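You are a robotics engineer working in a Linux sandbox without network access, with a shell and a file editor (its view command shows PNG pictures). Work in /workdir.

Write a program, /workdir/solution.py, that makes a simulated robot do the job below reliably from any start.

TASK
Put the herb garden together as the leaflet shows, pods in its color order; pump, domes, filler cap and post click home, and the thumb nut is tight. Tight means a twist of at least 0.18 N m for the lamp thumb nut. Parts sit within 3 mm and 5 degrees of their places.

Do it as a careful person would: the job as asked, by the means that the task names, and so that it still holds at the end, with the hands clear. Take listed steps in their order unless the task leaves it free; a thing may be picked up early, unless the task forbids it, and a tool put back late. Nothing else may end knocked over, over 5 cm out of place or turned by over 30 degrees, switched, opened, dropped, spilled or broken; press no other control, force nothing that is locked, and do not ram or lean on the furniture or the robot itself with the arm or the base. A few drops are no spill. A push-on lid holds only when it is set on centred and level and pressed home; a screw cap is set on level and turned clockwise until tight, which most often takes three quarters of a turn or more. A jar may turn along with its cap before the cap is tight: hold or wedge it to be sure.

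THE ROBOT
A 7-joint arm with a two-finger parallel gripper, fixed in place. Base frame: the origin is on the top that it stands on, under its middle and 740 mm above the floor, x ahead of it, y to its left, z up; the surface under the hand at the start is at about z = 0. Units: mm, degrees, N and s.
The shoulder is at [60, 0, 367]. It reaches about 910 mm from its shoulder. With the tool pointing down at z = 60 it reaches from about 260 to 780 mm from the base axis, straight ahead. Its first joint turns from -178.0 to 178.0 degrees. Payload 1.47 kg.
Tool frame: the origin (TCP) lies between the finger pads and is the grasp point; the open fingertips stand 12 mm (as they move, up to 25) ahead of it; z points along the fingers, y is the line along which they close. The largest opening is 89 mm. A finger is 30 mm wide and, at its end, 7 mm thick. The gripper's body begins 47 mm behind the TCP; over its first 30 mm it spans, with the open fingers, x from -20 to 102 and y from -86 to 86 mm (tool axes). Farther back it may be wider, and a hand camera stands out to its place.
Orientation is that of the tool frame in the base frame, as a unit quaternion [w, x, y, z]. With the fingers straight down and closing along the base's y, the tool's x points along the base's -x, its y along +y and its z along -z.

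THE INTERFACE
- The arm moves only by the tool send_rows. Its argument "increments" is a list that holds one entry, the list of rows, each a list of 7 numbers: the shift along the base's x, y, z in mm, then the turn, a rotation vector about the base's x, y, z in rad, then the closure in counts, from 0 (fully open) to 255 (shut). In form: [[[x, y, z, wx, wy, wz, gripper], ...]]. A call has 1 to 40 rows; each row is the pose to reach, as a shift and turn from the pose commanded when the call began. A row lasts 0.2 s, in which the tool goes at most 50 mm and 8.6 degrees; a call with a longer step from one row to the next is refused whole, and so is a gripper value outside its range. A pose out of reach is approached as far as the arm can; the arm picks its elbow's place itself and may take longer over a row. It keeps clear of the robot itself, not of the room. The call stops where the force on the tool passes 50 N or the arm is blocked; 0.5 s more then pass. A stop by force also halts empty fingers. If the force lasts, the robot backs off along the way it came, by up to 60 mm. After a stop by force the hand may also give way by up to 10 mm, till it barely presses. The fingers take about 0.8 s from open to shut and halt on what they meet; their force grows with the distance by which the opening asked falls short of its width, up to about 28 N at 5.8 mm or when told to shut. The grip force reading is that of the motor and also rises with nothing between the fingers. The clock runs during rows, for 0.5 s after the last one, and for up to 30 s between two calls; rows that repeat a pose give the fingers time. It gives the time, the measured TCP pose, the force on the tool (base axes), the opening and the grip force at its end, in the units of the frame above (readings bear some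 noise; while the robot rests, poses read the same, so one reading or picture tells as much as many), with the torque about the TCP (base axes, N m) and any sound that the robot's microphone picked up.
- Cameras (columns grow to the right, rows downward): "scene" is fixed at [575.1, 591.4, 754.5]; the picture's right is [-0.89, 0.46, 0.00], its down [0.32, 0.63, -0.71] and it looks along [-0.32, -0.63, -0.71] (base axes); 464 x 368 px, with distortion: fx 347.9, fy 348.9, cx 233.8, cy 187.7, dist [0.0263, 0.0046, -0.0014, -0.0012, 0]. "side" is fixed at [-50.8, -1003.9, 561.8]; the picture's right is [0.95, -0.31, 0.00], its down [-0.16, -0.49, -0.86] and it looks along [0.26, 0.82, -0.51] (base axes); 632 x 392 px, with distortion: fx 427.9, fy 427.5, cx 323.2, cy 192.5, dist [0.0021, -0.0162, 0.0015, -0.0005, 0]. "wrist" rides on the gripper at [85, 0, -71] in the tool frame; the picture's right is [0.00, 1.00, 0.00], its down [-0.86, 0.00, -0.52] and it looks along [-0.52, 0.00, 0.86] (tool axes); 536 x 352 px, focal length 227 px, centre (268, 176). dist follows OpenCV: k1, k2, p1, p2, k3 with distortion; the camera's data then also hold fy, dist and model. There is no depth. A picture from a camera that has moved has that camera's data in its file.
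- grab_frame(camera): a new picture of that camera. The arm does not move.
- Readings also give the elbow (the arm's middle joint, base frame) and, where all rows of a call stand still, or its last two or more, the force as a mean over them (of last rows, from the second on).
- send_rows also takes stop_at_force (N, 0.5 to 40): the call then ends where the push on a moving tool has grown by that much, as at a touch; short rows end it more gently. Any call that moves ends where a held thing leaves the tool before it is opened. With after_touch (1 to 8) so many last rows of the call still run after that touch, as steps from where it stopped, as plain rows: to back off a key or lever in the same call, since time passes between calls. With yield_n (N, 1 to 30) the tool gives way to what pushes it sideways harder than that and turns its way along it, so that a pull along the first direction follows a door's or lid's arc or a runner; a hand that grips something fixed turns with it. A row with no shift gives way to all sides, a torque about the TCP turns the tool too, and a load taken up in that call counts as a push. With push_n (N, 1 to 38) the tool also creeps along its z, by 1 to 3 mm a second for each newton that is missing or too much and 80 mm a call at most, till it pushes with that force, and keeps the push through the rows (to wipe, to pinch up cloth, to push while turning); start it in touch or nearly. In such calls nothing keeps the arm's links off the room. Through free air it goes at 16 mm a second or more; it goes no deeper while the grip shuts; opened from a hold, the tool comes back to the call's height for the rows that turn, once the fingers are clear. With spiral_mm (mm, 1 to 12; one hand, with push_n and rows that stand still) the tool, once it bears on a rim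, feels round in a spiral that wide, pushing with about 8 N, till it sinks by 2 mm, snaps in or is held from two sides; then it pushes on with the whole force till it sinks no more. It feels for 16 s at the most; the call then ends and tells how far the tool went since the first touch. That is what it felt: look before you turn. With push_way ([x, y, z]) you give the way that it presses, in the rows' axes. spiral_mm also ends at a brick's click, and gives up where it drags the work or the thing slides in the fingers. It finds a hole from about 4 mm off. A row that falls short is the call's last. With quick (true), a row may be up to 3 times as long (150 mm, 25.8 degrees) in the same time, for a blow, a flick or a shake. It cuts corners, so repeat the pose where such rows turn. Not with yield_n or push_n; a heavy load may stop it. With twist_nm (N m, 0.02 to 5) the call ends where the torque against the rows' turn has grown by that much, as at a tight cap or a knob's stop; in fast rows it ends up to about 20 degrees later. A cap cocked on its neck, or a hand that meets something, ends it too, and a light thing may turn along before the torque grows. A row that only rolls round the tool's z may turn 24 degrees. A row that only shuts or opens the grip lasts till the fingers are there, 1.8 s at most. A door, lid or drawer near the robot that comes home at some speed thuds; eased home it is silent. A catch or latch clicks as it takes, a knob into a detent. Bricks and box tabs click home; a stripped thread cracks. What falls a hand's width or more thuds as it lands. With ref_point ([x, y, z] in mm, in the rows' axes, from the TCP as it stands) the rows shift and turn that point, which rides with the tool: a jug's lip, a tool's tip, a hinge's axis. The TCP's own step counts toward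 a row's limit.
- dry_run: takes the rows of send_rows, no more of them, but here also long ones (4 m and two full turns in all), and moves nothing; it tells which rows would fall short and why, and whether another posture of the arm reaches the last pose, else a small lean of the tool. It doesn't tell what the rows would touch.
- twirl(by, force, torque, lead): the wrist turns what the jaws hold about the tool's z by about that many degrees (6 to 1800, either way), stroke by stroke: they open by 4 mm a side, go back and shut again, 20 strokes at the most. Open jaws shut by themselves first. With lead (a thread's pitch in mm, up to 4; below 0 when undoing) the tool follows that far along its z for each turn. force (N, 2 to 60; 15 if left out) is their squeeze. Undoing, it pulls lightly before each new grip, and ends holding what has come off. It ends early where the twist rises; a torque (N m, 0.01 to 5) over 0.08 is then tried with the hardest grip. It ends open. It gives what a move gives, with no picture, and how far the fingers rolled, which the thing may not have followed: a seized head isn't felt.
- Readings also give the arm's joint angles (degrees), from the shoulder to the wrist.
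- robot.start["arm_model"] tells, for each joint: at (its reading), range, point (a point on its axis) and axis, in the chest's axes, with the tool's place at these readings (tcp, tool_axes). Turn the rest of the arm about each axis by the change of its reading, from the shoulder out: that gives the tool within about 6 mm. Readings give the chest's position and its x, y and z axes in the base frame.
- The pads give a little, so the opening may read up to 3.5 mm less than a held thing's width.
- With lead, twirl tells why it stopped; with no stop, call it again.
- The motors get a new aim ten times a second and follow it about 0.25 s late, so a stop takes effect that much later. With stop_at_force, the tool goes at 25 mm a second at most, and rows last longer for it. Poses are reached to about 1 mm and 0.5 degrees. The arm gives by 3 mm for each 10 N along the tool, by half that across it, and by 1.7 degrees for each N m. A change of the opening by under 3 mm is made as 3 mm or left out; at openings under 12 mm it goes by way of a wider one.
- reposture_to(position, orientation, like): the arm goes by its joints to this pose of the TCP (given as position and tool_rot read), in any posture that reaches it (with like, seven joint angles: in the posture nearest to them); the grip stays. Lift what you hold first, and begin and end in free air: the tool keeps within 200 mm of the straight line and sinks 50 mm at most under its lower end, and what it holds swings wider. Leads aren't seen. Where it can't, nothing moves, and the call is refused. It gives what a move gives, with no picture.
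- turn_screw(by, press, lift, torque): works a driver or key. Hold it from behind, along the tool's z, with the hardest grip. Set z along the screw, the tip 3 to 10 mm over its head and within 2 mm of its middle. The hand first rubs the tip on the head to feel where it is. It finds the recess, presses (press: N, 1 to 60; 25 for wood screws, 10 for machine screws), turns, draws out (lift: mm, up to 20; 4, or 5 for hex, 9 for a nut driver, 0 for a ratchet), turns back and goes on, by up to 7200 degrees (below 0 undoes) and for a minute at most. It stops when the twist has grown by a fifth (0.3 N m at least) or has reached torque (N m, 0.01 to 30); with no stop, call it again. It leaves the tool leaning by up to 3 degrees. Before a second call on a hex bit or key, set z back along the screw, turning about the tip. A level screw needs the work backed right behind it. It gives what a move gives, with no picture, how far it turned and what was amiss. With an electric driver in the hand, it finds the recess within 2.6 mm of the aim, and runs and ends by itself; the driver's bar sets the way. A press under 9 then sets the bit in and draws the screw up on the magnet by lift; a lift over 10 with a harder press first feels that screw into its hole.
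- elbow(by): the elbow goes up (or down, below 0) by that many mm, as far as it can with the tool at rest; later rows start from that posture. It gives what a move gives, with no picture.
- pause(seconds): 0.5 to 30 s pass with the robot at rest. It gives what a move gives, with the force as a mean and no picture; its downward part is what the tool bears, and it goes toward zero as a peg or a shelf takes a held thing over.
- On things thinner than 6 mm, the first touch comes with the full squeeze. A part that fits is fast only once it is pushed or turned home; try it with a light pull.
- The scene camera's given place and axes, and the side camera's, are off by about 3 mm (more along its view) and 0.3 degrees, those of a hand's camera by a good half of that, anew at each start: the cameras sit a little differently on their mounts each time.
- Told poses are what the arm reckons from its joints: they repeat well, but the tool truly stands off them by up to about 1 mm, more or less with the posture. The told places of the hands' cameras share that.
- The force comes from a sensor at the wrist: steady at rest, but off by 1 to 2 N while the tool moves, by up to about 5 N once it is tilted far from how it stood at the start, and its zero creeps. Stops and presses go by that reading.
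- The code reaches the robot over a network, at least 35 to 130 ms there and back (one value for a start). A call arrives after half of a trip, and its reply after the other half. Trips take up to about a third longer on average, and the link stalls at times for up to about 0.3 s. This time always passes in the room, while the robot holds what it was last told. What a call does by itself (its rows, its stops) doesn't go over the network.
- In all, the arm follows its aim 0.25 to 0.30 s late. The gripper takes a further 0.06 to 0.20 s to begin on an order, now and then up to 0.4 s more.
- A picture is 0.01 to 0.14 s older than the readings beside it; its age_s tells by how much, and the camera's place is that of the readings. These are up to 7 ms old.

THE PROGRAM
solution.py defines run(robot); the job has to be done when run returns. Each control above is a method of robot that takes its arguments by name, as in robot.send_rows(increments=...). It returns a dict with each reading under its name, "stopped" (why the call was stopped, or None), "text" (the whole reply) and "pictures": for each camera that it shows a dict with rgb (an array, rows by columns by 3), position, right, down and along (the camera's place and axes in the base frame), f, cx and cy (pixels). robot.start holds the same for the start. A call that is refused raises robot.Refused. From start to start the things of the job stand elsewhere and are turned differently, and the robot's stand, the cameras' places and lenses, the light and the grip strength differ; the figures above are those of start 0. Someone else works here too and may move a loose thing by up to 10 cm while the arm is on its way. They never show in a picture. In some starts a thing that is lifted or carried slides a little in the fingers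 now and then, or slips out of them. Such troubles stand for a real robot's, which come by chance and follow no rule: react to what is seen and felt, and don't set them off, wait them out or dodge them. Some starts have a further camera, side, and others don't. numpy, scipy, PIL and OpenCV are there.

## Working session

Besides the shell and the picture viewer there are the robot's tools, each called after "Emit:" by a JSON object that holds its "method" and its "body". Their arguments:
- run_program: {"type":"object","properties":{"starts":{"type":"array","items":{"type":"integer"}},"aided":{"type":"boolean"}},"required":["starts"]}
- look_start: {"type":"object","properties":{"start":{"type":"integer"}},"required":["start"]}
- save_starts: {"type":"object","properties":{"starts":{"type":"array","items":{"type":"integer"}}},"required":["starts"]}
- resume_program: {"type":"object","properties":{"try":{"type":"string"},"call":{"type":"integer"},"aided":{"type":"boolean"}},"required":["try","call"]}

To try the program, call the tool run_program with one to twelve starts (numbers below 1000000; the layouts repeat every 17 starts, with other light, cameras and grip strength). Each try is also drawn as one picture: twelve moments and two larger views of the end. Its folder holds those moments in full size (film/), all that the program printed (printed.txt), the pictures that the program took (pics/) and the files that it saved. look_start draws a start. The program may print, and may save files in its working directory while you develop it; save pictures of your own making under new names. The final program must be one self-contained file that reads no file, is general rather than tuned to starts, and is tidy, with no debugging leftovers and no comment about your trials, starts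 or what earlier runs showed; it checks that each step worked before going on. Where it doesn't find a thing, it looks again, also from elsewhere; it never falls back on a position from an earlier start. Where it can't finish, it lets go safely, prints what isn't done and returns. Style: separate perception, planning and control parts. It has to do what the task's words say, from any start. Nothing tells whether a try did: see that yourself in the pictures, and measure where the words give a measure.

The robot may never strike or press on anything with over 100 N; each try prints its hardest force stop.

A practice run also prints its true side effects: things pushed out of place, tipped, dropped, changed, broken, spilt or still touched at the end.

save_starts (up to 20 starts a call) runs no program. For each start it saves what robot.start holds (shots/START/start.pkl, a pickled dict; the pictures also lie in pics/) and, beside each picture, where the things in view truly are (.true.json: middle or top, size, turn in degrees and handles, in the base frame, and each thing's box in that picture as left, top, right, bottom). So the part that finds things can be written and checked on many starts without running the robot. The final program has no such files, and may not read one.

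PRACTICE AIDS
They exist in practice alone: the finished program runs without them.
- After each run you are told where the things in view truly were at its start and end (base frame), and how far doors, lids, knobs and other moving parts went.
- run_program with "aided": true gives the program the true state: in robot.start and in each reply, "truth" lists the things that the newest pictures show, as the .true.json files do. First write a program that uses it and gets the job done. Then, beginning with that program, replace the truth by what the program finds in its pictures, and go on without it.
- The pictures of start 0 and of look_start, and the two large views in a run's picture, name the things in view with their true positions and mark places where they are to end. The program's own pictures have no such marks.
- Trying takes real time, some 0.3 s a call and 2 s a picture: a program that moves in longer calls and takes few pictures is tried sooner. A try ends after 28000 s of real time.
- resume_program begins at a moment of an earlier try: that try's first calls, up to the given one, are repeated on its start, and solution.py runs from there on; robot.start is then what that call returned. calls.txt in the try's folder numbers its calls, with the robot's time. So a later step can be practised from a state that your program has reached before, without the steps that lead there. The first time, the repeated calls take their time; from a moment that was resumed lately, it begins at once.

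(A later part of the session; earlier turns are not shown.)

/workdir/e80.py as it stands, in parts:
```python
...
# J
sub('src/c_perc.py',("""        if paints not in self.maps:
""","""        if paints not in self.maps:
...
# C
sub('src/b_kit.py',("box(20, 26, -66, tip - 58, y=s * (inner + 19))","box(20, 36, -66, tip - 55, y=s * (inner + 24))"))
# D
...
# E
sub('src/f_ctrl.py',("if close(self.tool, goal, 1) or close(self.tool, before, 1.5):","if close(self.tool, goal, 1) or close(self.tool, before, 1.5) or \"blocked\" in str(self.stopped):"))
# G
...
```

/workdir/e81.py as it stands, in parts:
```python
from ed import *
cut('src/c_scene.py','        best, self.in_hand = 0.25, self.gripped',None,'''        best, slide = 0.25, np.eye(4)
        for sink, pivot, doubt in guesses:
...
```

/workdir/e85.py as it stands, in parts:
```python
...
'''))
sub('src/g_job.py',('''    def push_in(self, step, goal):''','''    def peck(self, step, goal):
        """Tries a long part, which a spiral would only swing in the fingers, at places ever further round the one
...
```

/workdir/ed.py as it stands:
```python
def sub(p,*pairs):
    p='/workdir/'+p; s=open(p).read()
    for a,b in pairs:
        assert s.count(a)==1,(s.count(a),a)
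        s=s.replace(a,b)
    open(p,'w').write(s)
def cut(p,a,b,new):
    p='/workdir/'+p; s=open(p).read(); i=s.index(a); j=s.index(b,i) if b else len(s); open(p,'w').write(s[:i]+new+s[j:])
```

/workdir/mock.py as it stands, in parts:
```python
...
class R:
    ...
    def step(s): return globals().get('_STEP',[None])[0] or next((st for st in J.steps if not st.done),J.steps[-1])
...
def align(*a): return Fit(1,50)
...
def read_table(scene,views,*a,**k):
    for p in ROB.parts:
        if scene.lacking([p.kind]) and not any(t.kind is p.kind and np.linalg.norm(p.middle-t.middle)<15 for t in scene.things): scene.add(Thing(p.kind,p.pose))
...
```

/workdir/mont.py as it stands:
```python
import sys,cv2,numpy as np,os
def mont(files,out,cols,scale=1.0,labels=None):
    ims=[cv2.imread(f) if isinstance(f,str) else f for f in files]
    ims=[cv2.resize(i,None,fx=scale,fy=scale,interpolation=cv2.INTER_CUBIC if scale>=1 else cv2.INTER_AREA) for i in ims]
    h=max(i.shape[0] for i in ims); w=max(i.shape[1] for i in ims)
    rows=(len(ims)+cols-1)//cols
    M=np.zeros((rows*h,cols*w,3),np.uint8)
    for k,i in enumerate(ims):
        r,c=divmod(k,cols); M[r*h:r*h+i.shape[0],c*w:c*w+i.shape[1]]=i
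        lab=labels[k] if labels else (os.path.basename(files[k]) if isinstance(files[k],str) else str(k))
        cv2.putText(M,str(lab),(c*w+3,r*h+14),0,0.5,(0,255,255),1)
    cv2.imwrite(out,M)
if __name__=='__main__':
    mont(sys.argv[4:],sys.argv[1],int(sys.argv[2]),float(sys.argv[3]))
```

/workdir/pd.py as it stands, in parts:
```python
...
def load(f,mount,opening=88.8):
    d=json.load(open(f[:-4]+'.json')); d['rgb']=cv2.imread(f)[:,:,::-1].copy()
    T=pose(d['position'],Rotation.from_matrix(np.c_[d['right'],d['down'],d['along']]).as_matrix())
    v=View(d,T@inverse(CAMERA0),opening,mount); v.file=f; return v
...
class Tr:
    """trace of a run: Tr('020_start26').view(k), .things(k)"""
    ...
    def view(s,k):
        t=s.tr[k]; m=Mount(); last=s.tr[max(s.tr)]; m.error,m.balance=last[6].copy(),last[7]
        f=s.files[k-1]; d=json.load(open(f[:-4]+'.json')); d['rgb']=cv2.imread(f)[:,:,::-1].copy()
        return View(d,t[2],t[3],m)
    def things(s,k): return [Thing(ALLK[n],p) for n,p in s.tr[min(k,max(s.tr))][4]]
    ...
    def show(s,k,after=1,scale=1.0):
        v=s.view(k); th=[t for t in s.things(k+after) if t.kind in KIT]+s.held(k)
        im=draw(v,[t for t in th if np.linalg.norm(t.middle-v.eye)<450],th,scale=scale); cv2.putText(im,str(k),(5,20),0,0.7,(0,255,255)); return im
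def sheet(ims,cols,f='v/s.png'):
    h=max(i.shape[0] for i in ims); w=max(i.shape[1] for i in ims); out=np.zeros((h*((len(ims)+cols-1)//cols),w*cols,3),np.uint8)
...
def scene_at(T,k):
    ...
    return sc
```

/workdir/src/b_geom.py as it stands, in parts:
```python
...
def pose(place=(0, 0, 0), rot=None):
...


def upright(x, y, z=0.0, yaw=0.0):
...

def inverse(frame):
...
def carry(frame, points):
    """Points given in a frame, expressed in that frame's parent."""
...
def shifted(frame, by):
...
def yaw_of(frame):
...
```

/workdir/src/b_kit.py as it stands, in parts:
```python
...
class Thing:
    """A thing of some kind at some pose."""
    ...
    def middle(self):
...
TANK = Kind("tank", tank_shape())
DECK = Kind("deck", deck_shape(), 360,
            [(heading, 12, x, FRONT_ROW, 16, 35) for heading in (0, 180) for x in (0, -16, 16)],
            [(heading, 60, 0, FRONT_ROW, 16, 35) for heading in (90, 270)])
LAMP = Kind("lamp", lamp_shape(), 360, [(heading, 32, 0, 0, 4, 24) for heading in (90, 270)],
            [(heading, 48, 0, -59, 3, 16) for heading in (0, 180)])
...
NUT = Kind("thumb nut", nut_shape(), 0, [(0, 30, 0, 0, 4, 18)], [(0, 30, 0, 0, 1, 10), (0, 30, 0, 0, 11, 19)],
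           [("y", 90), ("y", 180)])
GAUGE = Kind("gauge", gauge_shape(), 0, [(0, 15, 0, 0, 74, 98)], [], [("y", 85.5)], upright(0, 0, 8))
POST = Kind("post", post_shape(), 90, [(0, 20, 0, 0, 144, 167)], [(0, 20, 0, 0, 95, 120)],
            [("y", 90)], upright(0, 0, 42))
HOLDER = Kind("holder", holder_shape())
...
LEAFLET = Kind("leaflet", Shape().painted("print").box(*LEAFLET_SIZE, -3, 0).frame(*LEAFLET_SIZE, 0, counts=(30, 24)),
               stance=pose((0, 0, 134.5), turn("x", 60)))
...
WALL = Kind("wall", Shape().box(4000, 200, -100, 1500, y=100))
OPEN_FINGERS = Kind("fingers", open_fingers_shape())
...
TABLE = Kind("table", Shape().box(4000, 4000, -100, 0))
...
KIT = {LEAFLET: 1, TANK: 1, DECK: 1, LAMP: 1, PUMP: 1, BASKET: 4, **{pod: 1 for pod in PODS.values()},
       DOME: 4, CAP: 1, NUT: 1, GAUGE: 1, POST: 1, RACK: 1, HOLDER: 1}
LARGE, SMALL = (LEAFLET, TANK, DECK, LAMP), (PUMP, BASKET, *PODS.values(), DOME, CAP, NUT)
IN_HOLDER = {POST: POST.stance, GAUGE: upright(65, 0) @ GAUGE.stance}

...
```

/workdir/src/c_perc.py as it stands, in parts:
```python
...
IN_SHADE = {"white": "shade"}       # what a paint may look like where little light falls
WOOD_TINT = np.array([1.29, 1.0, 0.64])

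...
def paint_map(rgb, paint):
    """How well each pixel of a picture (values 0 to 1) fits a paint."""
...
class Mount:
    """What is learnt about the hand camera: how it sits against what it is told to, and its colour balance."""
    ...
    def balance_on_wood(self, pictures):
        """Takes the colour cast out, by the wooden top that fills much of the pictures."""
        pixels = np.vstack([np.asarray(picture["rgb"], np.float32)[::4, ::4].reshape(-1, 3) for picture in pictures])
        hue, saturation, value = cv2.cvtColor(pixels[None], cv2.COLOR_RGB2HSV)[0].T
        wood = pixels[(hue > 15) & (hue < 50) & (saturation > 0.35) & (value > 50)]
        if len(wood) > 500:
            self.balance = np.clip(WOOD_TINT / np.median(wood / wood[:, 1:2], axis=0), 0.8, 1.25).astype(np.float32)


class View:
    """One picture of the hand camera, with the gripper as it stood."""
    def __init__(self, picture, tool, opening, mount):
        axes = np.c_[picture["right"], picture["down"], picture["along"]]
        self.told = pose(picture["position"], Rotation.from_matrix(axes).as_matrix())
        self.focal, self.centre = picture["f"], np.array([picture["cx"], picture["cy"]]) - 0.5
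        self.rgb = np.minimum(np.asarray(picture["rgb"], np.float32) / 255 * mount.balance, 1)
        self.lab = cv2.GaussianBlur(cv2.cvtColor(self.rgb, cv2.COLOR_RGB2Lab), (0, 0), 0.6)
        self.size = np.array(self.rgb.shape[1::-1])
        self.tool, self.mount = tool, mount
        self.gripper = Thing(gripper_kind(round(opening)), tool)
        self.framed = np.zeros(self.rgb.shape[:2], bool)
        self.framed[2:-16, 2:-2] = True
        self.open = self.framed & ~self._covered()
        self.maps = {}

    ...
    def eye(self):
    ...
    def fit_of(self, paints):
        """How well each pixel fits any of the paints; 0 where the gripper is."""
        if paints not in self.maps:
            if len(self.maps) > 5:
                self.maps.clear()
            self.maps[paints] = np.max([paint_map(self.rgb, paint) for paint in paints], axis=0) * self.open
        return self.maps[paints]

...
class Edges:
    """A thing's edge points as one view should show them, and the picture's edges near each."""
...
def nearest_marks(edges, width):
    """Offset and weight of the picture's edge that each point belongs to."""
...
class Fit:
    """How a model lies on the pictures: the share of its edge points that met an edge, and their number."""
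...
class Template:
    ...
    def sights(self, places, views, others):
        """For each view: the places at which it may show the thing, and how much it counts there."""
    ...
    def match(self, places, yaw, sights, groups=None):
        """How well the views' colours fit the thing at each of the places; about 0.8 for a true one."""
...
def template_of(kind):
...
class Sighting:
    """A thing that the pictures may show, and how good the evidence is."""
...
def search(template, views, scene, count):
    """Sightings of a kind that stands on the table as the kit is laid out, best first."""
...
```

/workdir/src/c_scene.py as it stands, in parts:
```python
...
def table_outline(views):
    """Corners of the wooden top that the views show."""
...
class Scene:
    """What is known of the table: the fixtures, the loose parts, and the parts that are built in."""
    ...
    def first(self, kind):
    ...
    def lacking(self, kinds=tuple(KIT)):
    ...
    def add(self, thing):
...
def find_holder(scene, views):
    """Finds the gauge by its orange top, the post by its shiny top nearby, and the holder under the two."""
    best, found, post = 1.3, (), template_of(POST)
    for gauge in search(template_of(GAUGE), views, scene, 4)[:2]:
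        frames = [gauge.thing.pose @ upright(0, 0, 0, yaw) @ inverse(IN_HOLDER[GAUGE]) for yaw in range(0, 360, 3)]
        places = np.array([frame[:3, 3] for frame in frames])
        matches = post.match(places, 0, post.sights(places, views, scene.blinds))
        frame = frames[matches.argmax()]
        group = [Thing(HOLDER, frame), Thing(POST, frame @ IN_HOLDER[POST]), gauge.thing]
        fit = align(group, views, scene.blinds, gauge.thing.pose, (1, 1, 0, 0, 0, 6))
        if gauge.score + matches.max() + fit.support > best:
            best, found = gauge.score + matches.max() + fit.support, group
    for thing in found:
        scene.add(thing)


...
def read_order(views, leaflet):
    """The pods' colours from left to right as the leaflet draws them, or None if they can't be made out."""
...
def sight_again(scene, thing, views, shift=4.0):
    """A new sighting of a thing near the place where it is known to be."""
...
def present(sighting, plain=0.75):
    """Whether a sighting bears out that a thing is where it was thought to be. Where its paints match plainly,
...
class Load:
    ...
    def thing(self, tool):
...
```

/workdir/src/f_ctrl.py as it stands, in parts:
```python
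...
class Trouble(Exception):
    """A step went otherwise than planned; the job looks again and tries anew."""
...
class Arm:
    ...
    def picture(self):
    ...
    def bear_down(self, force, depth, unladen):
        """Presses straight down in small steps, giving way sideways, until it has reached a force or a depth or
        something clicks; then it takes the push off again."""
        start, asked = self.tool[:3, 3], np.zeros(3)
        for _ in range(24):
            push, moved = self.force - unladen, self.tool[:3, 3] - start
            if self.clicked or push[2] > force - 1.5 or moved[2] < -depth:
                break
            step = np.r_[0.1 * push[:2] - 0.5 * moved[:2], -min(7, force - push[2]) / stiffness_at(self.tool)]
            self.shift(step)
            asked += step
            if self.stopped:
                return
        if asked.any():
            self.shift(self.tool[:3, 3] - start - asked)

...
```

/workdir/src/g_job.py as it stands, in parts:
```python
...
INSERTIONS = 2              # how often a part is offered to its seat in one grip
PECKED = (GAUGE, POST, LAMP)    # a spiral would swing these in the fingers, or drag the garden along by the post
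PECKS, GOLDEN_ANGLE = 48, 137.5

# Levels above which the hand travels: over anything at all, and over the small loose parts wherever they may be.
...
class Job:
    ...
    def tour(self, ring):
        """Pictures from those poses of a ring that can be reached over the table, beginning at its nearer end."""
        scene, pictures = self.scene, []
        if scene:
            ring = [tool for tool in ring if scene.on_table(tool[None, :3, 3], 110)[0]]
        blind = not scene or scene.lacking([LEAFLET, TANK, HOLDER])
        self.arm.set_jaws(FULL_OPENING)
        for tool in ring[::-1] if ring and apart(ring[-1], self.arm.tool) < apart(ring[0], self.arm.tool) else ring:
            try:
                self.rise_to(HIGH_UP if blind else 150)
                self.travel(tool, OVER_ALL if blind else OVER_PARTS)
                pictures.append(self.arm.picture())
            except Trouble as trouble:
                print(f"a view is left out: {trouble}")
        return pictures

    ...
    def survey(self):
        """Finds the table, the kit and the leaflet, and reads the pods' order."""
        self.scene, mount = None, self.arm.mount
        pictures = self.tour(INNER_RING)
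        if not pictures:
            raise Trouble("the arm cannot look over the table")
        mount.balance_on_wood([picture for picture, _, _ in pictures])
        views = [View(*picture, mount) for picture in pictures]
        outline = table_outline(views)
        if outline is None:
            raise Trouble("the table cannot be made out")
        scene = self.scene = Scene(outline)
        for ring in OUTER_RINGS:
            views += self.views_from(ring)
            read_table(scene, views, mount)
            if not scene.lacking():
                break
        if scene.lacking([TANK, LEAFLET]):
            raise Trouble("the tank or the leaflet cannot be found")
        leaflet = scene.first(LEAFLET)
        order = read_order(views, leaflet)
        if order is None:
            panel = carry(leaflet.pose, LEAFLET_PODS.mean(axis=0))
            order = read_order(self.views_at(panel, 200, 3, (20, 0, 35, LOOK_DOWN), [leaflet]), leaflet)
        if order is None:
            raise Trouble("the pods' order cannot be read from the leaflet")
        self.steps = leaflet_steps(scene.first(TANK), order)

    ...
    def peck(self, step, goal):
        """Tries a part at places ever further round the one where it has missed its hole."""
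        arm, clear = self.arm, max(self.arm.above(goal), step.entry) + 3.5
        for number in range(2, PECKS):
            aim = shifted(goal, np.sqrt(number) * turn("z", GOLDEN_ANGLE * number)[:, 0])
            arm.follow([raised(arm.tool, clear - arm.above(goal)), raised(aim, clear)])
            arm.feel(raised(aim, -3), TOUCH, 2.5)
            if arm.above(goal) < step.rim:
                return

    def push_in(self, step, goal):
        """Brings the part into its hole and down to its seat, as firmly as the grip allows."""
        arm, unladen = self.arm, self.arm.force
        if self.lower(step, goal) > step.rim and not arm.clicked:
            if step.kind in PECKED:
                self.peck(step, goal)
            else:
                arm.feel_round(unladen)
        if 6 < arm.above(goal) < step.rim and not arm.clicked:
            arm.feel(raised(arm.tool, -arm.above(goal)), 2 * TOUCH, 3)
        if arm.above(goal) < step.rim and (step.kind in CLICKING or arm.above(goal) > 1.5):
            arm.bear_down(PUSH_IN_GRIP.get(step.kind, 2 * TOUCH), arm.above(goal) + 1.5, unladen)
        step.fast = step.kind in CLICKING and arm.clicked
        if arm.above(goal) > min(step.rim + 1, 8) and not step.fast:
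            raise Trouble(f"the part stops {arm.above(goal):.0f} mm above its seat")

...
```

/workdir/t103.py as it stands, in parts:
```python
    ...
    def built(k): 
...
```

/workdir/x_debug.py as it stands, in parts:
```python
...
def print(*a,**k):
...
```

```bash
cd /workdir && f=runs/050_start231/log.txt; awk '/plan thumb nut/{p=1} p' $f | grep "feel False" | sed -n 2,48p | sed -E 's/.*off \[(.*)\] z.*/\1/' | awk '{printf "%s ",$3}'; echo; python3 - <<'E'
from ed import sub
sub('src/f_ctrl.py',("        for _ in range(24):\n            push, moved","        for _ in range(80):\n            push, moved"))
sub('src/g_job.py',
("PECKED = (GAUGE, POST, LAMP)    # a spiral would swing these in the fingers, or drag the garden along by the post\nPECKS, GOLDEN_ANGLE = 48, 137.5\n",
 "\n# A spiral would swing these parts in the fingers, or drag the garden along; they peck for their holes, so finely (mm).\nPECK_PITCH = {GAUGE: 1.0, POST: 1.0, LAMP: 0.9, NUT: 0.7}\nPECKS, GOLDEN_ANGLE = 48, 137.5\n"),
("for number in range(2, PECKS):\n            aim = shifted(goal, np.sqrt(number) * turn","for number in range(1, PECKS):\n            aim = shifted(goal, PECK_PITCH[step.kind] * np.sqrt(number) * turn"),
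("if step.kind in PECKED:","if step.kind in PECK_PITCH:"),
("""        if scene.lacking([TANK, LEAFLET]):
            raise Trouble("the tank or the leaflet cannot be found")
""","""        if scene.lacking(TALL):
            raise Trouble(f"the {scene.lacking(TALL)[0].name} cannot be found")
"""),
("scene.lacking([LEAFLET, TANK, HOLDER])","scene.lacking(TALL)"))
sub('src/b_kit.py',("IN_HOLDER = {POST:","TALL = (LEAFLET, TANK, HOLDER)      # the hand may not go low before it knows where these stand\nIN_HOLDER = {POST:"))
sub('src/c_perc.py',
("WOOD_TINT = np.array([1.29, 1.0, 0.64])","WOOD_TINT, WOOD_LEVEL = np.array([1.29, 1.0, 0.64]), 0.45   # the paints hold for wood of this colour"),
('''        """Takes the colour cast out, by the wooden top that fills much of the pictures."""''','''        """Evens out colour cast and exposure, by the wooden top that fills much of the pictures."""'''),
("""        if len(wood) > 500:
            self.balance = np.clip(WOOD_TINT / np.median(wood / wood[:, 1:2], axis=0), 0.8, 1.25).astype(np.float32)
""","""        if len(wood) > 500:
            unclipped = wood[wood[:, 0] <= max(245, np.percentile(wood[:, 0], 20))]
            cast = np.clip(WOOD_TINT / np.median(unclipped / unclipped[:, 1:2], axis=0), 0.8, 1.25)
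            self.balance = np.float32(cast * np.clip(255 * WOOD_LEVEL / np.median(wood[:, 1]), 0.6, 1.6))
"""),
("""        self.rgb = np.minimum(np.asarray(picture["rgb"], np.float32) / 255 * mount.balance, 1)
""","""        self.rgb = np.minimum(np.asarray(picture["rgb"], np.float32) / 255 * mount.balance, 1)
        self.clipped = np.asarray(picture["rgb"])[..., 0] > 245
"""),
('''        """How well each pixel fits any of the paints; 0 where the gripper is."""''','''        """How well each pixel fits any of the paints; 0 where the gripper is. Where its red has reached the sensor's
        limit, it may truly be redder."""'''),
("""            self.maps[paints] = np.max([paint_map(self.rgb, paint) for paint in paints], axis=0) * self.open
""","""            versions = [self.rgb]
            if self.clipped.any():
                versions.append(np.where(self.clipped[..., None], self.rgb * np.float32([1.22, 1, 1]), self.rgb))
            self.maps[paints] = np.max([paint_map(rgb, p) for rgb in versions for p in paints], axis=0) * self.open
"""))
E
cat > t119.py <<'E'
# survey offline: python3 t119.py gain run...
exec(open('pd.py').read())
import re
def pics(T,gain):
    n=int(re.search(r'survey (\d+) pics',open(T.d+'/log.txt').read()).group(1)); out=[]
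    for k in range(1,n+1):
        t=T.tr[k]
        if t[2][2,3]<300: continue
        f=T.files[k-1]; d=json.load(open(f[:-4]+'.json')); d['rgb']=np.clip(cv2.imread(f)[:,:,::-1]*gain,0,255).astype(np.uint8); out.append((d,t[2],t[3]))
    return out,n
def go(run,level):
    T=Tr(run); P,n=pics(T,1.0); m=Mount(); m.balance_on_wood([p[0] for p in P[:9]]); own=WOOD_LEVEL/m.balance[1]
    gain=level/own if level else 1.0
    P,n=pics(T,gain); m=Mount(); m.balance_on_wood([p[0] for p in P[:9]]); views=[View(*p,m) for p in P]
    sc=Scene(table_outline(views[:9])); t0=time.process_time(); read_table(sc,views,m)
    ref=[t for t in T.things(n+1) if t.kind in KIT]; off=[]
    for t in sc.things:
        if t.kind in KIT:
            d=min([np.linalg.norm(t.middle-r.middle) for r in ref if r.kind is t.kind]+[999])
            if d>2.5: off.append((t.kind.name,round(d),np.round(t.middle[:2]).tolist()))
    o=pickle.load(open(T.d+'/scene.pkl','rb'))[0]
    order=read_order(views,sc.first(LEAFLET)) if sc.first(LEAFLET) else None
    print(run,len(P),'gain %.2f'%gain,np.round(m.balance.astype(float),2).tolist(),'lack',[k.name for k in sc.lacking()],'off',off,'outline %.0f'%max(np.linalg.norm(sc.outline-c,axis=1).min() for c in o),order and ''.join(c[0] for c in order),'%.0fs'%(time.process_time()-t0),flush=True)
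    return sc,views
if __name__=='__main__':
  for run in sys.argv[2:]:
    for d in sorted(glob.glob(f'runs/{run}*')):
        if os.path.exists(d+'/trace.pkl'): go(os.path.basename(d),float(sys.argv[1]))
E
(OMP_NUM_THREADS=1 timeout 550 python3 t119.py 0 050_start239 026_start34 039_start76 048_start224 > a.log 2>&1 &) ; OMP_NUM_THREADS=1 timeout 550 python3 t119.py 0.66 050_start235 050_start238 050_start233 048_start227 > b.log 2>&1; sleep 20; cat a.log b.log
```

```text
13.3 13.7 13.8 13.7 13.9 13.7 13.8 13.9 13.7 13.7 13.5 13.8 13.8 13.7 13.8 13.6 13.8 13.8 13.7 13.7 13.5 13.6 13.6 13.4 13.5 13.6 13.5 13.6 13.4 13.7 13.5 13.5 13.7 13.6 13.3 13.5 13.4 13.5 13.7 13.4 13.5 13.4 13.4 13.5 13.4 13.4 13.4 
050_start239 25 gain 1.00 [0.71, 0.7, 0.73] lack [] off [('holder', 999, [699.0, -130.0]), ('post', 999, [679.0, -108.0]), ('gauge', 999, [722.0, -157.0]), ('thumb nut', 999, [541.0, -426.0]), ('basket', 163, [495.0, -366.0])] outline 19 gpyr 68s
026_start34 14 gain 1.00 [0.8, 0.82, 0.84] lack [] off [('leaflet', 3, [589.0, -89.0])] outline 0 gpyr 36s
039_start76 14 gain 1.00 [1.25, 1.25, 1.29] lack [] off [('leaflet', 3, [588.0, -242.0])] outline 0 gpyr 29s
048_start224 14 gain 1.00 [0.9, 0.86, 0.85] lack [] off [] outline 0 None 34s
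050_start235 14 gain 1.29 [0.75, 0.69, 0.68] lack [] off [] outline 0 None 36s
050_start238 14 gain 1.35 [0.7, 0.7, 0.74] lack [] off [] outline 0 gpyr 38s
050_start233 14 gain 1.72 [0.7, 0.72, 0.76] lack [] off [] outline 0 gpyr 40s
048_start227 14 gain 1.30 [0.68, 0.7, 0.75] lack [] off [] outline 0 gpyr 37s
```

```bash
cd /workdir && cat > t120.py <<'E'
import sys
sys.argv.append('x'); A=sys.argv[1:-1]
exec(open('t119.py').read().split("if __name__")[0])
def hyps(scene,views,kind,other):
    out=[]; partner=template_of(other)
    for seen in search(template_of(kind),views,scene,4)[:3]:
        frames=[seen.thing.pose@upright(0,0,0,yaw)@inverse(IN_HOLDER[kind]) for yaw in range(0,360,3)]
        places=np.array([(frame@IN_HOLDER[other])[:3,3]*(1,1,0) for frame in frames])
        matches=partner.match(places,0,partner.sights(places,views,scene.blinds))
        frame=frames[matches.argmax()]
        group=[Thing(HOLDER,frame),*(Thing(k,frame@p) for k,p in IN_HOLDER.items())]
        fit=align(group,views,scene.blinds,seen.thing.pose,(1,1,0,0,0,6))
        out.append((seen.match,seen.fit.support,matches.max(),fit.support,group[0].middle))
    return out
for run in A:
  for d in sorted(glob.glob(f'runs/{run}*')):
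    T=Tr(os.path.basename(d)); P,n=pics(T,1.0); m=Mount(); m.balance_on_wood([p[0] for p in P[:9]]); m.error=T.view(1).mount.error; views=[View(*p,m) for p in P]
    sc=Scene(pickle.load(open(T.d+'/scene.pkl','rb'))[0]); H=np.array([699,-130,31.])
    for t in T.things(n+1):
        if t.kind in LARGE: sc.add(t)
        if t.kind is HOLDER: H=t.middle
    s=d[5:]
    for k,o in ((GAUGE,POST),(POST,GAUGE)):
        h=hyps(sc,views,k,o); tr=[x for x in h if np.linalg.norm(x[4]-H)<8]; fa=[sum(x[:4]) for x in h if np.linalg.norm(x[4]-H)>=8]
        s+=' | %s '%k.name+('%.2f %.2f %.2f %.2f = %.2f d%.1f'%(*tr[0][:4],sum(tr[0][:4]),np.linalg.norm(tr[0][4]-H)) if tr else 'MISS')+' false %.2f'%max(fa+[0])
    print(s,flush=True)
E
(OMP_NUM_THREADS=1 timeout 570 python3 t120.py 050 045 > a.log 2>&1 &) ; OMP_NUM_THREADS=1 timeout 570 python3 t120.py 048 042 > b.log 2>&1; sleep 15; cat a.log b.log; grep survey runs/048_start224/log.txt | cut -c1-80
```

```text
050_start231 | gauge 0.70 0.44 0.32 0.52 = 1.98 d0.0 false 0.70 | post MISS false 1.38
050_start232 | gauge 0.50 0.43 0.37 0.44 = 1.74 d0.4 false 0.67 | post MISS false 1.41
050_start233 | gauge 0.66 0.49 0.34 0.55 = 2.04 d0.0 false 0.77 | post MISS false 1.43
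050_start235 | gauge 0.56 0.40 0.37 0.42 = 1.75 d0.0 false 0.75 | post MISS false 1.39
050_start236 | gauge 0.67 0.46 0.29 0.58 = 2.00 d0.0 false 0.72 | post MISS false 1.28
050_start237 | gauge 0.64 0.47 0.28 0.53 = 1.92 d0.0 false 0.65 | post MISS false 1.23
050_start238 | gauge 0.67 0.40 0.25 0.43 = 1.75 d0.0 false 0.65 | post MISS false 1.20
050_start239 | gauge 0.70 0.42 0.23 0.44 = 1.80 d0.4 false 0.66 | post MISS false 1.25
045_start216 | gauge 0.63 0.44 0.29 0.48 = 1.84 d0.0 false 0.70 | post MISS false 1.29
045_start217 | gauge 0.56 0.28 0.27 0.36 = 1.48 d0.1 false 1.06 | post MISS false 1.13
045_start218 | gauge 0.60 0.48 0.28 0.52 = 1.88 d0.1 false 0.73 | post MISS false 1.37
045_start219 | gauge 0.66 0.45 0.32 0.53 = 1.96 d0.0 false 0.74 | post MISS false 1.29
045_start220 | gauge 0.63 0.47 0.35 0.56 = 2.01 d0.0 false 0.81 | post MISS false 1.26
045_start221 | gauge 0.67 0.49 0.33 0.55 = 2.03 d0.1 false 0.75 | post MISS false 1.22
045_start222 | gauge 0.68 0.46 0.27 0.51 = 1.92 d0.0 false 0.69 | post MISS false 1.41
045_start229 | gauge 0.64 0.49 0.36 0.55 = 2.04 d0.0 false 0.71 | post MISS false 1.15
048_start223 | gauge 0.55 0.35 0.25 0.34 = 1.50 d0.1 false 0.65 | post MISS false 1.41
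048_start224 | gauge 0.52 0.42 0.39 0.45 = 1.78 d0.0 false 0.77 | post MISS false 1.17
048_start225 | gauge 0.57 0.51 0.33 0.56 = 1.97 d0.0 false 0.85 | post MISS false 1.25
048_start226 | gauge 0.62 0.33 0.39 0.45 = 1.80 d0.1 false 0.78 | post MISS false 1.51
048_start227 | gauge 0.64 0.46 0.30 0.52 = 1.91 d0.0 false 0.94 | post MISS false 1.34
048_start228 | gauge 0.67 0.49 0.25 0.57 = 1.97 d0.0 false 0.82 | post MISS false 1.19
048_start230 | gauge 0.62 0.41 0.29 0.43 = 1.75 d0.0 false 0.89 | post MISS false 1.43
048_start234 | gauge 0.64 0.46 0.29 0.57 = 1.96 d0.0 false 0.75 | post MISS false 1.17
042_start200 | gauge 0.66 0.42 0.31 0.50 = 1.88 d0.0 false 1.03 | post MISS false 1.17
042_start201 | gauge 0.62 0.49 0.29 0.52 = 1.91 d0.0 false 0.68 | post MISS false 1.38
042_start202 | gauge 0.62 0.44 0.29 0.50 = 1.85 d0.0 false 0.71 | post MISS false 1.32
042_start203 | gauge 0.65 0.48 0.31 0.54 = 1.98 d0.0 false 0.77 | post MISS false 1.25
042_start204 | gauge 0.65 0.49 0.40 0.50 = 2.03 d0.0 false 0.70 | post MISS false 1.27
042_start205 | gauge 0.74 0.49 0.24 0.56 = 2.04 d0.0 false 0.76 | post MISS false 1.44
042_start206 | gauge 0.65 0.50 0.33 0.53 = 2.00 d0.0 false 0.67 | post MISS false 1.30
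042_start207 | gauge 0.54 0.43 0.36 0.49 = 1.82 d0.0 false 0.74 | post MISS false 1.19
[  86  222] survey 17 pics lack [] ['green pod', 'purple pod', 'yellow pod', 're
```

```bash
cd /workdir && python3 - <<'E'
from ed import sub
sub('src/c_scene.py',("best, found, post = 1.3, ()","best, found, post = 1.25, ()"))
E
cat > t121.py <<'E'
import sys
A=sys.argv[1:]
exec(open('t119.py').read().split("if __name__")[0])
for run in A:
  for d in sorted(glob.glob(f'runs/{run}*')):
    T=Tr(os.path.basename(d)); P,n=pics(T,1.0); m=Mount(); m.balance_on_wood([p[0] for p in P[:9]]); R=[]
    for l in open(d+'/log.txt'):
        g=re.search(r'sight pic (\d+) (.*?) m([\d.]+) s([\d.]+) n',l)
        if not g: continue
        k=int(g.group(1)); kind=KINDS[g.group(2)]; old=T.view(k)
        if not present(Sighting(Thing(kind,np.eye(4)),float(g.group(3)),Fit(float(g.group(4)))),0.45): continue
        sc=scene_at(T,k); c=[t for t in sc.things if t.kind is kind]
        if not c: continue
        th=min(c,key=lambda t:np.linalg.norm(t.middle-carry(old.tool,(0,0,40))))
        t=T.tr[k]; f=T.files[k-1]; dd=json.load(open(f[:-4]+'.json')); dd['rgb']=cv2.imread(f)[:,:,::-1].copy(); m.error=old.mount.error
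        new=View(dd,t[2],t[3],m); old.clipped[:]=False
        a,b=sight_again(sc,th,[old]),sight_again(sc,th,[new])
        R.append((kind.name,a.match,b.match,a.fit.support,b.fit.support,np.linalg.norm(a.thing.middle-b.thing.middle),present(a),present(b)))
    X=np.array([r[1:6] for r in R])
    print(d[5:],len(R),'gain %.2f'%m.balance[1],'match %.2f>%.2f min %.2f>%.2f'%(*X[:,:2].mean(0),*X[:,:2].min(0)),'sup %.2f>%.2f min %.2f>%.2f'%(*X[:,2:4].mean(0),*X[:,2:4].min(0)),'move max %.1f'%X[:,4].max(),'worse',[(r[0],*np.round(r[1:5],2).tolist()) for r in R if r[1]-r[2]>0.12 or (r[6] and not r[7])],flush=True)
E
(OMP_NUM_THREADS=1 timeout 570 python3 t121.py 050 > a.log 2>&1 &) ; OMP_NUM_THREADS=1 timeout 570 python3 t121.py 048_start22 045_start220 039_start76 039_start81 > b.log 2>&1; sleep 15; cat a.log b.log
```

```text
050_start231 38 gain 1.04 match 0.74>0.74 min 0.23>0.20 sup 0.68>0.68 min 0.53>0.53 move max 0.0 worse []
050_start232 36 gain 0.95 match 0.72>0.72 min 0.20>0.20 sup 0.61>0.60 min 0.42>0.41 move max 0.0 worse []
050_start233 38 gain 1.17 match 0.75>0.74 min 0.17>0.18 sup 0.71>0.72 min 0.51>0.52 move max 2.4 worse []
050_start235 36 gain 0.88 match 0.70>0.72 min 0.20>0.20 sup 0.61>0.61 min 0.45>0.44 move max 0.0 worse []
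050_start236 36 gain 1.02 match 0.74>0.74 min 0.17>0.17 sup 0.74>0.74 min 0.53>0.54 move max 0.0 worse []
050_start237 36 gain 0.95 match 0.70>0.70 min 0.16>0.16 sup 0.70>0.69 min 0.55>0.54 move max 0.0 worse []
050_start238 57 gain 0.92 match 0.70>0.71 min 0.39>0.39 sup 0.63>0.62 min 0.43>0.42 move max 0.1 worse []
050_start239 18 gain 0.70 match 0.55>0.71 min 0.29>0.52 sup 0.68>0.66 min 0.58>0.55 move max 0.0 worse []
048_start223 48 gain 1.04 match 0.61>0.61 min 0.19>0.19 sup 0.60>0.60 min 0.34>0.34 move max 5.3 worse [('dome', 0.5, 0.47, 0.49, 0.36)]
048_start224 37 gain 0.86 match 0.69>0.71 min 0.18>0.19 sup 0.62>0.62 min 0.44>0.44 move max 2.1 worse []
048_start225 35 gain 1.08 match 0.73>0.73 min 0.18>0.18 sup 0.73>0.73 min 0.49>0.49 move max 0.0 worse []
048_start226 37 gain 1.08 match 0.71>0.70 min 0.17>0.17 sup 0.69>0.69 min 0.44>0.45 move max 0.0 worse []
048_start227 35 gain 0.89 match 0.72>0.74 min 0.17>0.17 sup 0.74>0.73 min 0.50>0.50 move max 0.0 worse []
048_start228 36 gain 1.01 match 0.74>0.74 min 0.21>0.21 sup 0.74>0.74 min 0.54>0.54 move max 0.2 worse []
045_start220 35 gain 1.14 match 0.73>0.74 min 0.15>0.15 sup 0.70>0.71 min 0.55>0.55 move max 0.0 worse []
039_start76 37 gain 1.25 match 0.73>0.73 min 0.18>0.19 sup 0.68>0.69 min 0.50>0.51 move max 0.0 worse []
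039_start81 38 gain 1.11 match 0.69>0.69 min 0.17>0.17 sup 0.75>0.75 min 0.54>0.54 move max 0.0 worse []
```

```bash
cd /workdir && f=runs/050_start238/log.txt; grep -E "garden|PRINT|find_again|plan " $f | head -64 | cut -c1-120; cat > t122.py <<'E'
exec(open('pd.py').read())
T=Tr('050_start238'); sheet([T.show(k,scale=1.15) for k in (104,105,110,120)],2)
sc=scene_at(T,106); inv=inverse(sc.built[0].pose)
for t in T.things(106):
    if t.kind in KIT and np.linalg.norm(t.middle-sc.built[0].middle)<150: print(t.kind.name,(inv@t.pose)[:3,3],round(yaw_of(inv@t.pose),1))
print(sc.built[0].pose[:3,3],carry(sc.built[0].pose,(0,16,0)),yaw_of(sc.built[0].pose))
E
OMP_NUM_THREADS=1 python3 t122.py
```

```text
[  42  231] plan pump ('1.3 tilt 0 at', [99.0, -229.0], 'stage lean 0', 'lean 0')
[ 120  302] plan pump ('2.8 tilt 12 at', [60.0, 435.0], '', 'lean 0')
[ 151  331]   garden pic 23 True s0.57 n232 tank [ 0.9 -0.9] 0.2 base [ 0.9 -0.9]
[ 197  384]   garden pic 24 True s0.56 n151 tank [-0.4  3.1] -0.1 base [-0.4  3.1]
[ 197  389] plan deck ('2.4 tilt 22 at', [316.0, 165.0], '', 'lean 0')
[ 223  412]   garden pic 28 False s0.14 n21 tank [-0.  0.] 0.0 base [-0.  0.]
[ 225  415]   find_again tank False [0. 0. 0.]
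[ 225  415] PRINT deck: the garden is not where it was
[ 260  448]   garden pic 33 True s0.53 n345 tank [-1.3  0.2] -0.0 base [-1.3  0.2]
[ 288  514] plan deck ('3.1 tilt 22 at', [92.0, 466.0], '', 'lean 0')
[ 332  543] PRINT deck: the part has left the fingers
[ 363  610] plan deck ('3.1 tilt 22 at', [91.0, 468.0], '', 'lean 0')
[ 406  639] PRINT deck: the part has left the fingers
[ 433  701] plan deck ('3.1 tilt 22 at', [91.0, 467.0], '', 'lean 0')
[ 486  741]   garden pic 59 True s0.95 n48 tank [0.2 0.6] -0.1 base [0.2 0.6]
[ 504  761]   garden pic 60 True s0.72 n204 tank [ 0.6 -0.8] -0.1 base [ 0.6 -0.8]
[ 504  769] plan basket 1 ('1.6 tilt 12 at', [221.0, -419.0], '', 'lean 0')
[ 534  795]   garden pic 64 True s0.47 n413 tank [ 0.8 -1. ] -0.4 base [ 0.8 -1. ]
[ 558  834]   garden pic 65 True s0.50 n298 tank [ 0.3 -0.3] 0.0 base [ 0.3 -0.3]
[ 558  842] plan basket 2 ('1.4 tilt 12 at', [-7.0, -374.0], '', 'lean 0')
[ 588  870]   garden pic 69 True s0.46 n588 tank [-0.1 -0.5] 0.0 base [-0.1 -0.4]
[ 613  909]   garden pic 70 True s0.48 n371 tank [0.3 0. ] 0.0 base [0.3 0. ]
[ 613  912] plan basket 3 ('0.9 tilt 12 at', [127.0, -494.0], '', 'lean 0')
[ 636  934]   garden pic 74 True s0.49 n634 tank [-0.6 -0.3] 0.2 base [-0.5 -0.1]
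[ 654  960]   garden pic 75 True s0.46 n416 tank [-0.9 -0.6] -0.1 base [-0.9 -0.6]
[ 654  961] plan basket 4 ('0.4 tilt 0 at', [164.0, -300.0], '', 'lean 0')
[ 677  982]   garden pic 79 True s0.61 n261 tank [0.2 2.5] 0.5 base [0.2 2.6]
[ 692 1004]   garden pic 80 True s0.53 n282 tank [-0.3 -0.2] -0.2 base [-0.3 -0.2]
[ 692 1012] plan green pod ('1.6 tilt 12 at', [395.0, -469.0], '', 'lean 0')
[ 721 1041]   garden pic 84 True s0.47 n950 tank [ 2.4 -1.7] -0.2 base [ 2.6 -1.7]
[ 747 1073]   garden pic 85 True s0.44 n498 tank [-0.6  0.2] 0.3 base [-0.6  0.2]
[ 747 1076] plan purple pod ('1.3 tilt 12 at', [557.0, -350.0], '', 'lean 0')
[ 774 1100]   garden pic 89 True s0.49 n1073 tank [-0.1 -0.8] -0.6 base [-0.  -0.5]
[ 797 1127]   garden pic 90 True s0.44 n561 tank [-0.1 -0. ] 0.0 base [-0.1 -0. ]
[ 797 1129] plan yellow pod ('0.9 tilt 12 at', [60.0, -473.0], '', 'lean 0')
[ 818 1148]   garden pic 94 True s0.44 n1085 tank [-0.3  0.1] 0.2 base [-0.3 -0.1]
[ 838 1171]   garden pic 95 True s0.46 n588 tank [-0.5 -0. ] 0.1 base [-0.5 -0. ]
[ 838 1173] plan red pod ('0.3 tilt 0 at', [135.0, -606.0], '', 'lean 0')
[ 859 1193]   garden pic 99 True s0.52 n976 tank [-0.5  2.4] 0.1 base [-0.5  2.4]
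[ 876 1214]   garden pic 100 True s0.45 n480 tank [0.3 0.1] 0.1 base [0.3 0.1]
[ 876 1257] plan dome 1 ('1.9 tilt 22 at', [316.0, 333.0], '', 'lean 0')
[ 927 1297]   garden pic 104 True s0.35 n839 tank [ 2.  -1.9] -0.0 base [ 2.3 -1.8]
[ 955 1355]   garden pic 105 True s0.34 n435 tank [-0.9 -0.7] 0.2 base [-0.9 -0.7]
[ 990 1433] PRINT dome 1: the part does not click and stands 1.8 mm above its seat
[1055 1504]   garden pic 110 True s0.48 n1346 tank [-0.6  1.7] -0.3 base [-0.6  1.7]
[1084 1546] plan dome 1 ('2.0 tilt 22 at', [392.0, 166.0], '', 'lean 0')
[1115 1573]   garden pic 120 True s0.34 n1059 tank [ 1.9 -0.2] 0.0 base [ 2.1 -0.1]
[1147 1654]   garden pic 121 True s0.32 n560 tank [ 1.2 -0.1] -0.3 base [ 1.2 -0.1]
[1182 1733] PRINT dome 1: the part does not click and stands 1.9 mm above its seat
[1244 1804]   garden pic 126 True s0.44 n1330 tank [-2.2 -0.4] 0.2 base [-2.2 -0.4]
[1273 1847] plan dome 1 ('2.0 tilt 22 at', [389.0, 164.0], '', 'lean 0')
[1304 1873]   garden pic 136 True s0.31 n1090 tank [1.5 0.1] 0.2 base [ 0.2 -0.2]
[1329 1930]   garden pic 137 True s0.37 n556 tank [-0.2 -1.1] -0.2 base [-0.2 -1.1]
[1364 2009] PRINT dome 1: the part does not click and stands 2.1 mm above its seat
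[1435 2091]   garden pic 142 True s0.44 n1343 tank [-1.9  1.5] -0.0 base [-1.9  1.5]
[1466 2137] plan dome 1 ('2.1 tilt 22 at', [388.0, 164.0], '', 'lean 0')
[1499 2166]   garden pic 152 True s0.36 n886 tank [ 1.5 -1.2] 0.0 base [ 1.7 -1.2]
[1536 2264]   garden pic 153 True s0.39 n453 tank [0.6 0.2] -0.1 base [0.6 0.2]
[1572 2344] PRINT dome 1: the part does not click and stands 2.2 mm above its seat
[1644 2425]   garden pic 158 True s0.48 n1345 tank [-2.1  1. ] -0.0 base [-2.1  1. ]
[1676 2472] plan dome 1 ('2.1 tilt 22 at', [388.0, 163.0], '', 'lean 0')
[1710 2501]   garden pic 168 True s0.34 n889 tank [ 2.  -0.8] 0.0 base [ 2.3 -0.8]
[1733 2546]   garden pic 169 True s0.36 n455 tank [ 0.2 -0.2] -0.2 base [ 0.2 -0.2]
[1769 2630] PRINT dome 1: the part does not click and stands 1.9 mm above its seat
tank [0. 0. 0.] 0.0
pump [-0. -5. 11.] 0.0
deck [-0.3 -0.1 79.5] 0.1
basket [-108.    22.4   50.5] -0.1
basket [-36.5  22.   50.5] -0.0
basket [35.8 21.9 50.5] 0.1
basket [107.7  22.   50.5] 0.1
green pod [-107.9   22.1   54. ] -0.1
purple pod [-36.5  22.   54. ] -0.0
yellow pod [35.8 21.9 54. ] 0.1
red pod [107.7  22.   54. ] 0.1
[233.5 -94.7   0. ] [249.4 -93.1   0. ] -84.32999435887639
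```

View /workdir/v/s.png

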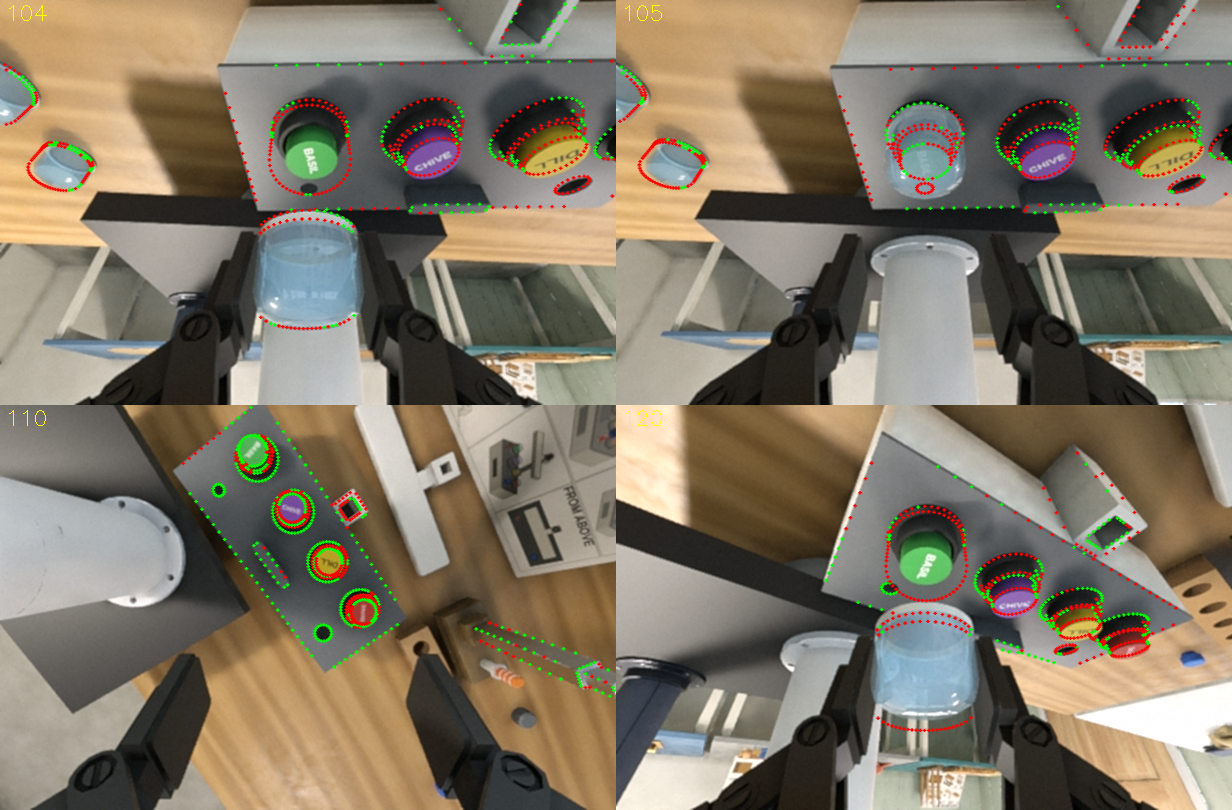

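```bash
cd /workdir && cat > t123.py <<'E'
import sys
A=sys.argv[1:]
exec(open('t119.py').read().split("if __name__")[0])
np.set_printoptions(precision=2)
for run in A:
  for d in sorted(glob.glob(f'runs/{run}*')):
    T=Tr(os.path.basename(d)); n=int(re.search(r'survey (\d+) pics',open(d+'/log.txt').read()).group(1))
    views=[T.view(k) for k in range(1,n+1) if T.tr[k][2][2,3]>300]
    th=T.things(n+1); bl=[t for t in th if t.kind not in (TABLE,WALL)]
    o,w=nearest_marks([Edges(v,Thing(OPEN_FINGERS,v.tool),[],True) for v in views],0.6)
    sup=[nearest_marks([Edges(v,t,bl) for v in views],0.6)[1].mean() for t in th if t.kind in (TANK,DECK,LAMP)]
    G=[(float(g.group(1)),np.hypot(*map(float,g.group(2).split()))) for g in re.finditer(r'garden pic \d+ True s([\d.]+) n\d+ tank \[(.*?)\]',open(d+'/log.txt').read())]; G=np.array(G)
    print(d[5:],views[0].mount.error,'fingers %.2f'%w.mean(),'big',np.array(sup),'garden s %.2f jump rms %.1f'%(G[:,0].mean(),np.sqrt((G[:,1]**2).mean())),flush=True)
E
OMP_NUM_THREADS=1 timeout 570 python3 t123.py 050 048 045
```

```text
050_start231 [ 0.58 -0.94 -0.73 -0.   -0.   -0.08] fingers 0.46 big [0.85 0.81 0.84] garden s 0.61 jump rms 0.6
050_start232 [ 1.29  0.66  3.01 -0.07  0.02 -0.06] fingers 0.34 big [0.66 0.74 0.72] garden s 0.56 jump rms 0.6
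050_start233 [ 0.81 -2.14 -2.07  0.06 -0.14  0.03] fingers 0.53 big [0.89 0.85 0.86] garden s 0.60 jump rms 0.9
050_start235 [ 0.84  0.32  0.4   0.08 -0.08  0.17] fingers 0.44 big [0.75 0.62 0.72] garden s 0.52 jump rms 0.8
050_start236 [ 0.86  1.07 -1.63  0.08  0.12  0.01] fingers 0.51 big [0.88 0.9  0.86] garden s 0.63 jump rms 0.6
050_start237 [-0.44 -0.28  5.01  0.03 -0.06 -0.07] fingers 0.48 big [0.8  0.88 0.84] garden s 0.59 jump rms 0.5
050_start238 [ 0.78 -1.24  0.04 -0.17  0.01  0.36] fingers 0.31 big [0.64 0.74 0.72] garden s 0.44 jump rms 1.6
050_start239 [ 0.18  1.57 -3.04 -0.04  0.06  0.01] fingers 0.61 big [0.67 0.79 0.69] garden s 0.65 jump rms 0.6
048_start223 [ 1.1  -0.2   2.47 -0.18 -0.12 -0.  ] fingers 0.32 big [0.69 0.74 0.76] garden s 0.50 jump rms 1.2
048_start224 [ 0.83  0.18  0.6  -0.03  0.08  0.05] fingers 0.41 big [0.69 0.79 0.78] garden s 0.55 jump rms 0.7
048_start225 [-0.13  1.47  0.86  0.19  0.2  -0.13] fingers 0.45 big [0.87 0.83 0.86] garden s 0.61 jump rms 0.6
048_start226 [ 0.56  1.68  0.23 -0.01 -0.07  0.02] fingers 0.53 big [0.75 0.82 0.78] garden s 0.60 jump rms 0.5
048_start227 [-0.08  0.66  1.53  0.09  0.05  0.07] fingers 0.46 big [0.77 0.86 0.82] garden s 0.60 jump rms 0.8
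048_start228 [ 0.49 -1.48  0.53  0.03 -0.02  0.22] fingers 0.55 big [0.89 0.88 0.86] garden s 0.63 jump rms 0.6
048_start230 [ 0.51 -1.37 -1.11 -0.05 -0.1   0.06] fingers 0.46 big [0.67 0.66 0.73] garden s 0.58 jump rms 1.1
048_start234 [ 1.45  0.84  4.5   0.   -0.08 -0.09] fingers 0.57 big [0.9  0.86 0.84] garden s 0.61 jump rms 0.6
045_start216 [-1.19  0.58  3.66  0.02  0.19  0.22] fingers 0.35 big [0.75 0.84 0.8 ] garden s 0.55 jump rms 0.7
045_start217 [-1.44  1.11 -1.22  0.11 -0.08 -0.3 ] fingers 0.14 big [0.78 0.59 0.56] garden s 0.51 jump rms 2.7
045_start218 [ 0.89  1.41  0.3   0.07 -0.08 -0.22] fingers 0.44 big [0.89 0.81 0.85] garden s 0.61 jump rms 0.7
045_start219 [ 0.14 -0.28  1.75 -0.04 -0.04  0.17] fingers 0.48 big [0.83 0.83 0.8 ] garden s 0.57 jump rms 0.8
045_start220 [ 1.13  0.85  0.93  0.3   0.19 -0.01] fingers 0.44 big [0.84 0.88 0.86] garden s 0.59 jump rms 0.8
045_start221 [ 0.31  0.19  0.26  0.04  0.   -0.07] fingers 0.45 big [0.83 0.89 0.84] garden s 0.61 jump rms 0.6
045_start222 [-0.96  1.31  3.68 -0.02  0.08 -0.09] fingers 0.52 big [0.83 0.77 0.81] garden s 0.61 jump rms 0.7
045_start229 [-1.13 -0.98 -3.76 -0.    0.14  0.06] fingers 0.48 big [0.85 0.89 0.89] garden s 0.64 jump rms 0.7
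```

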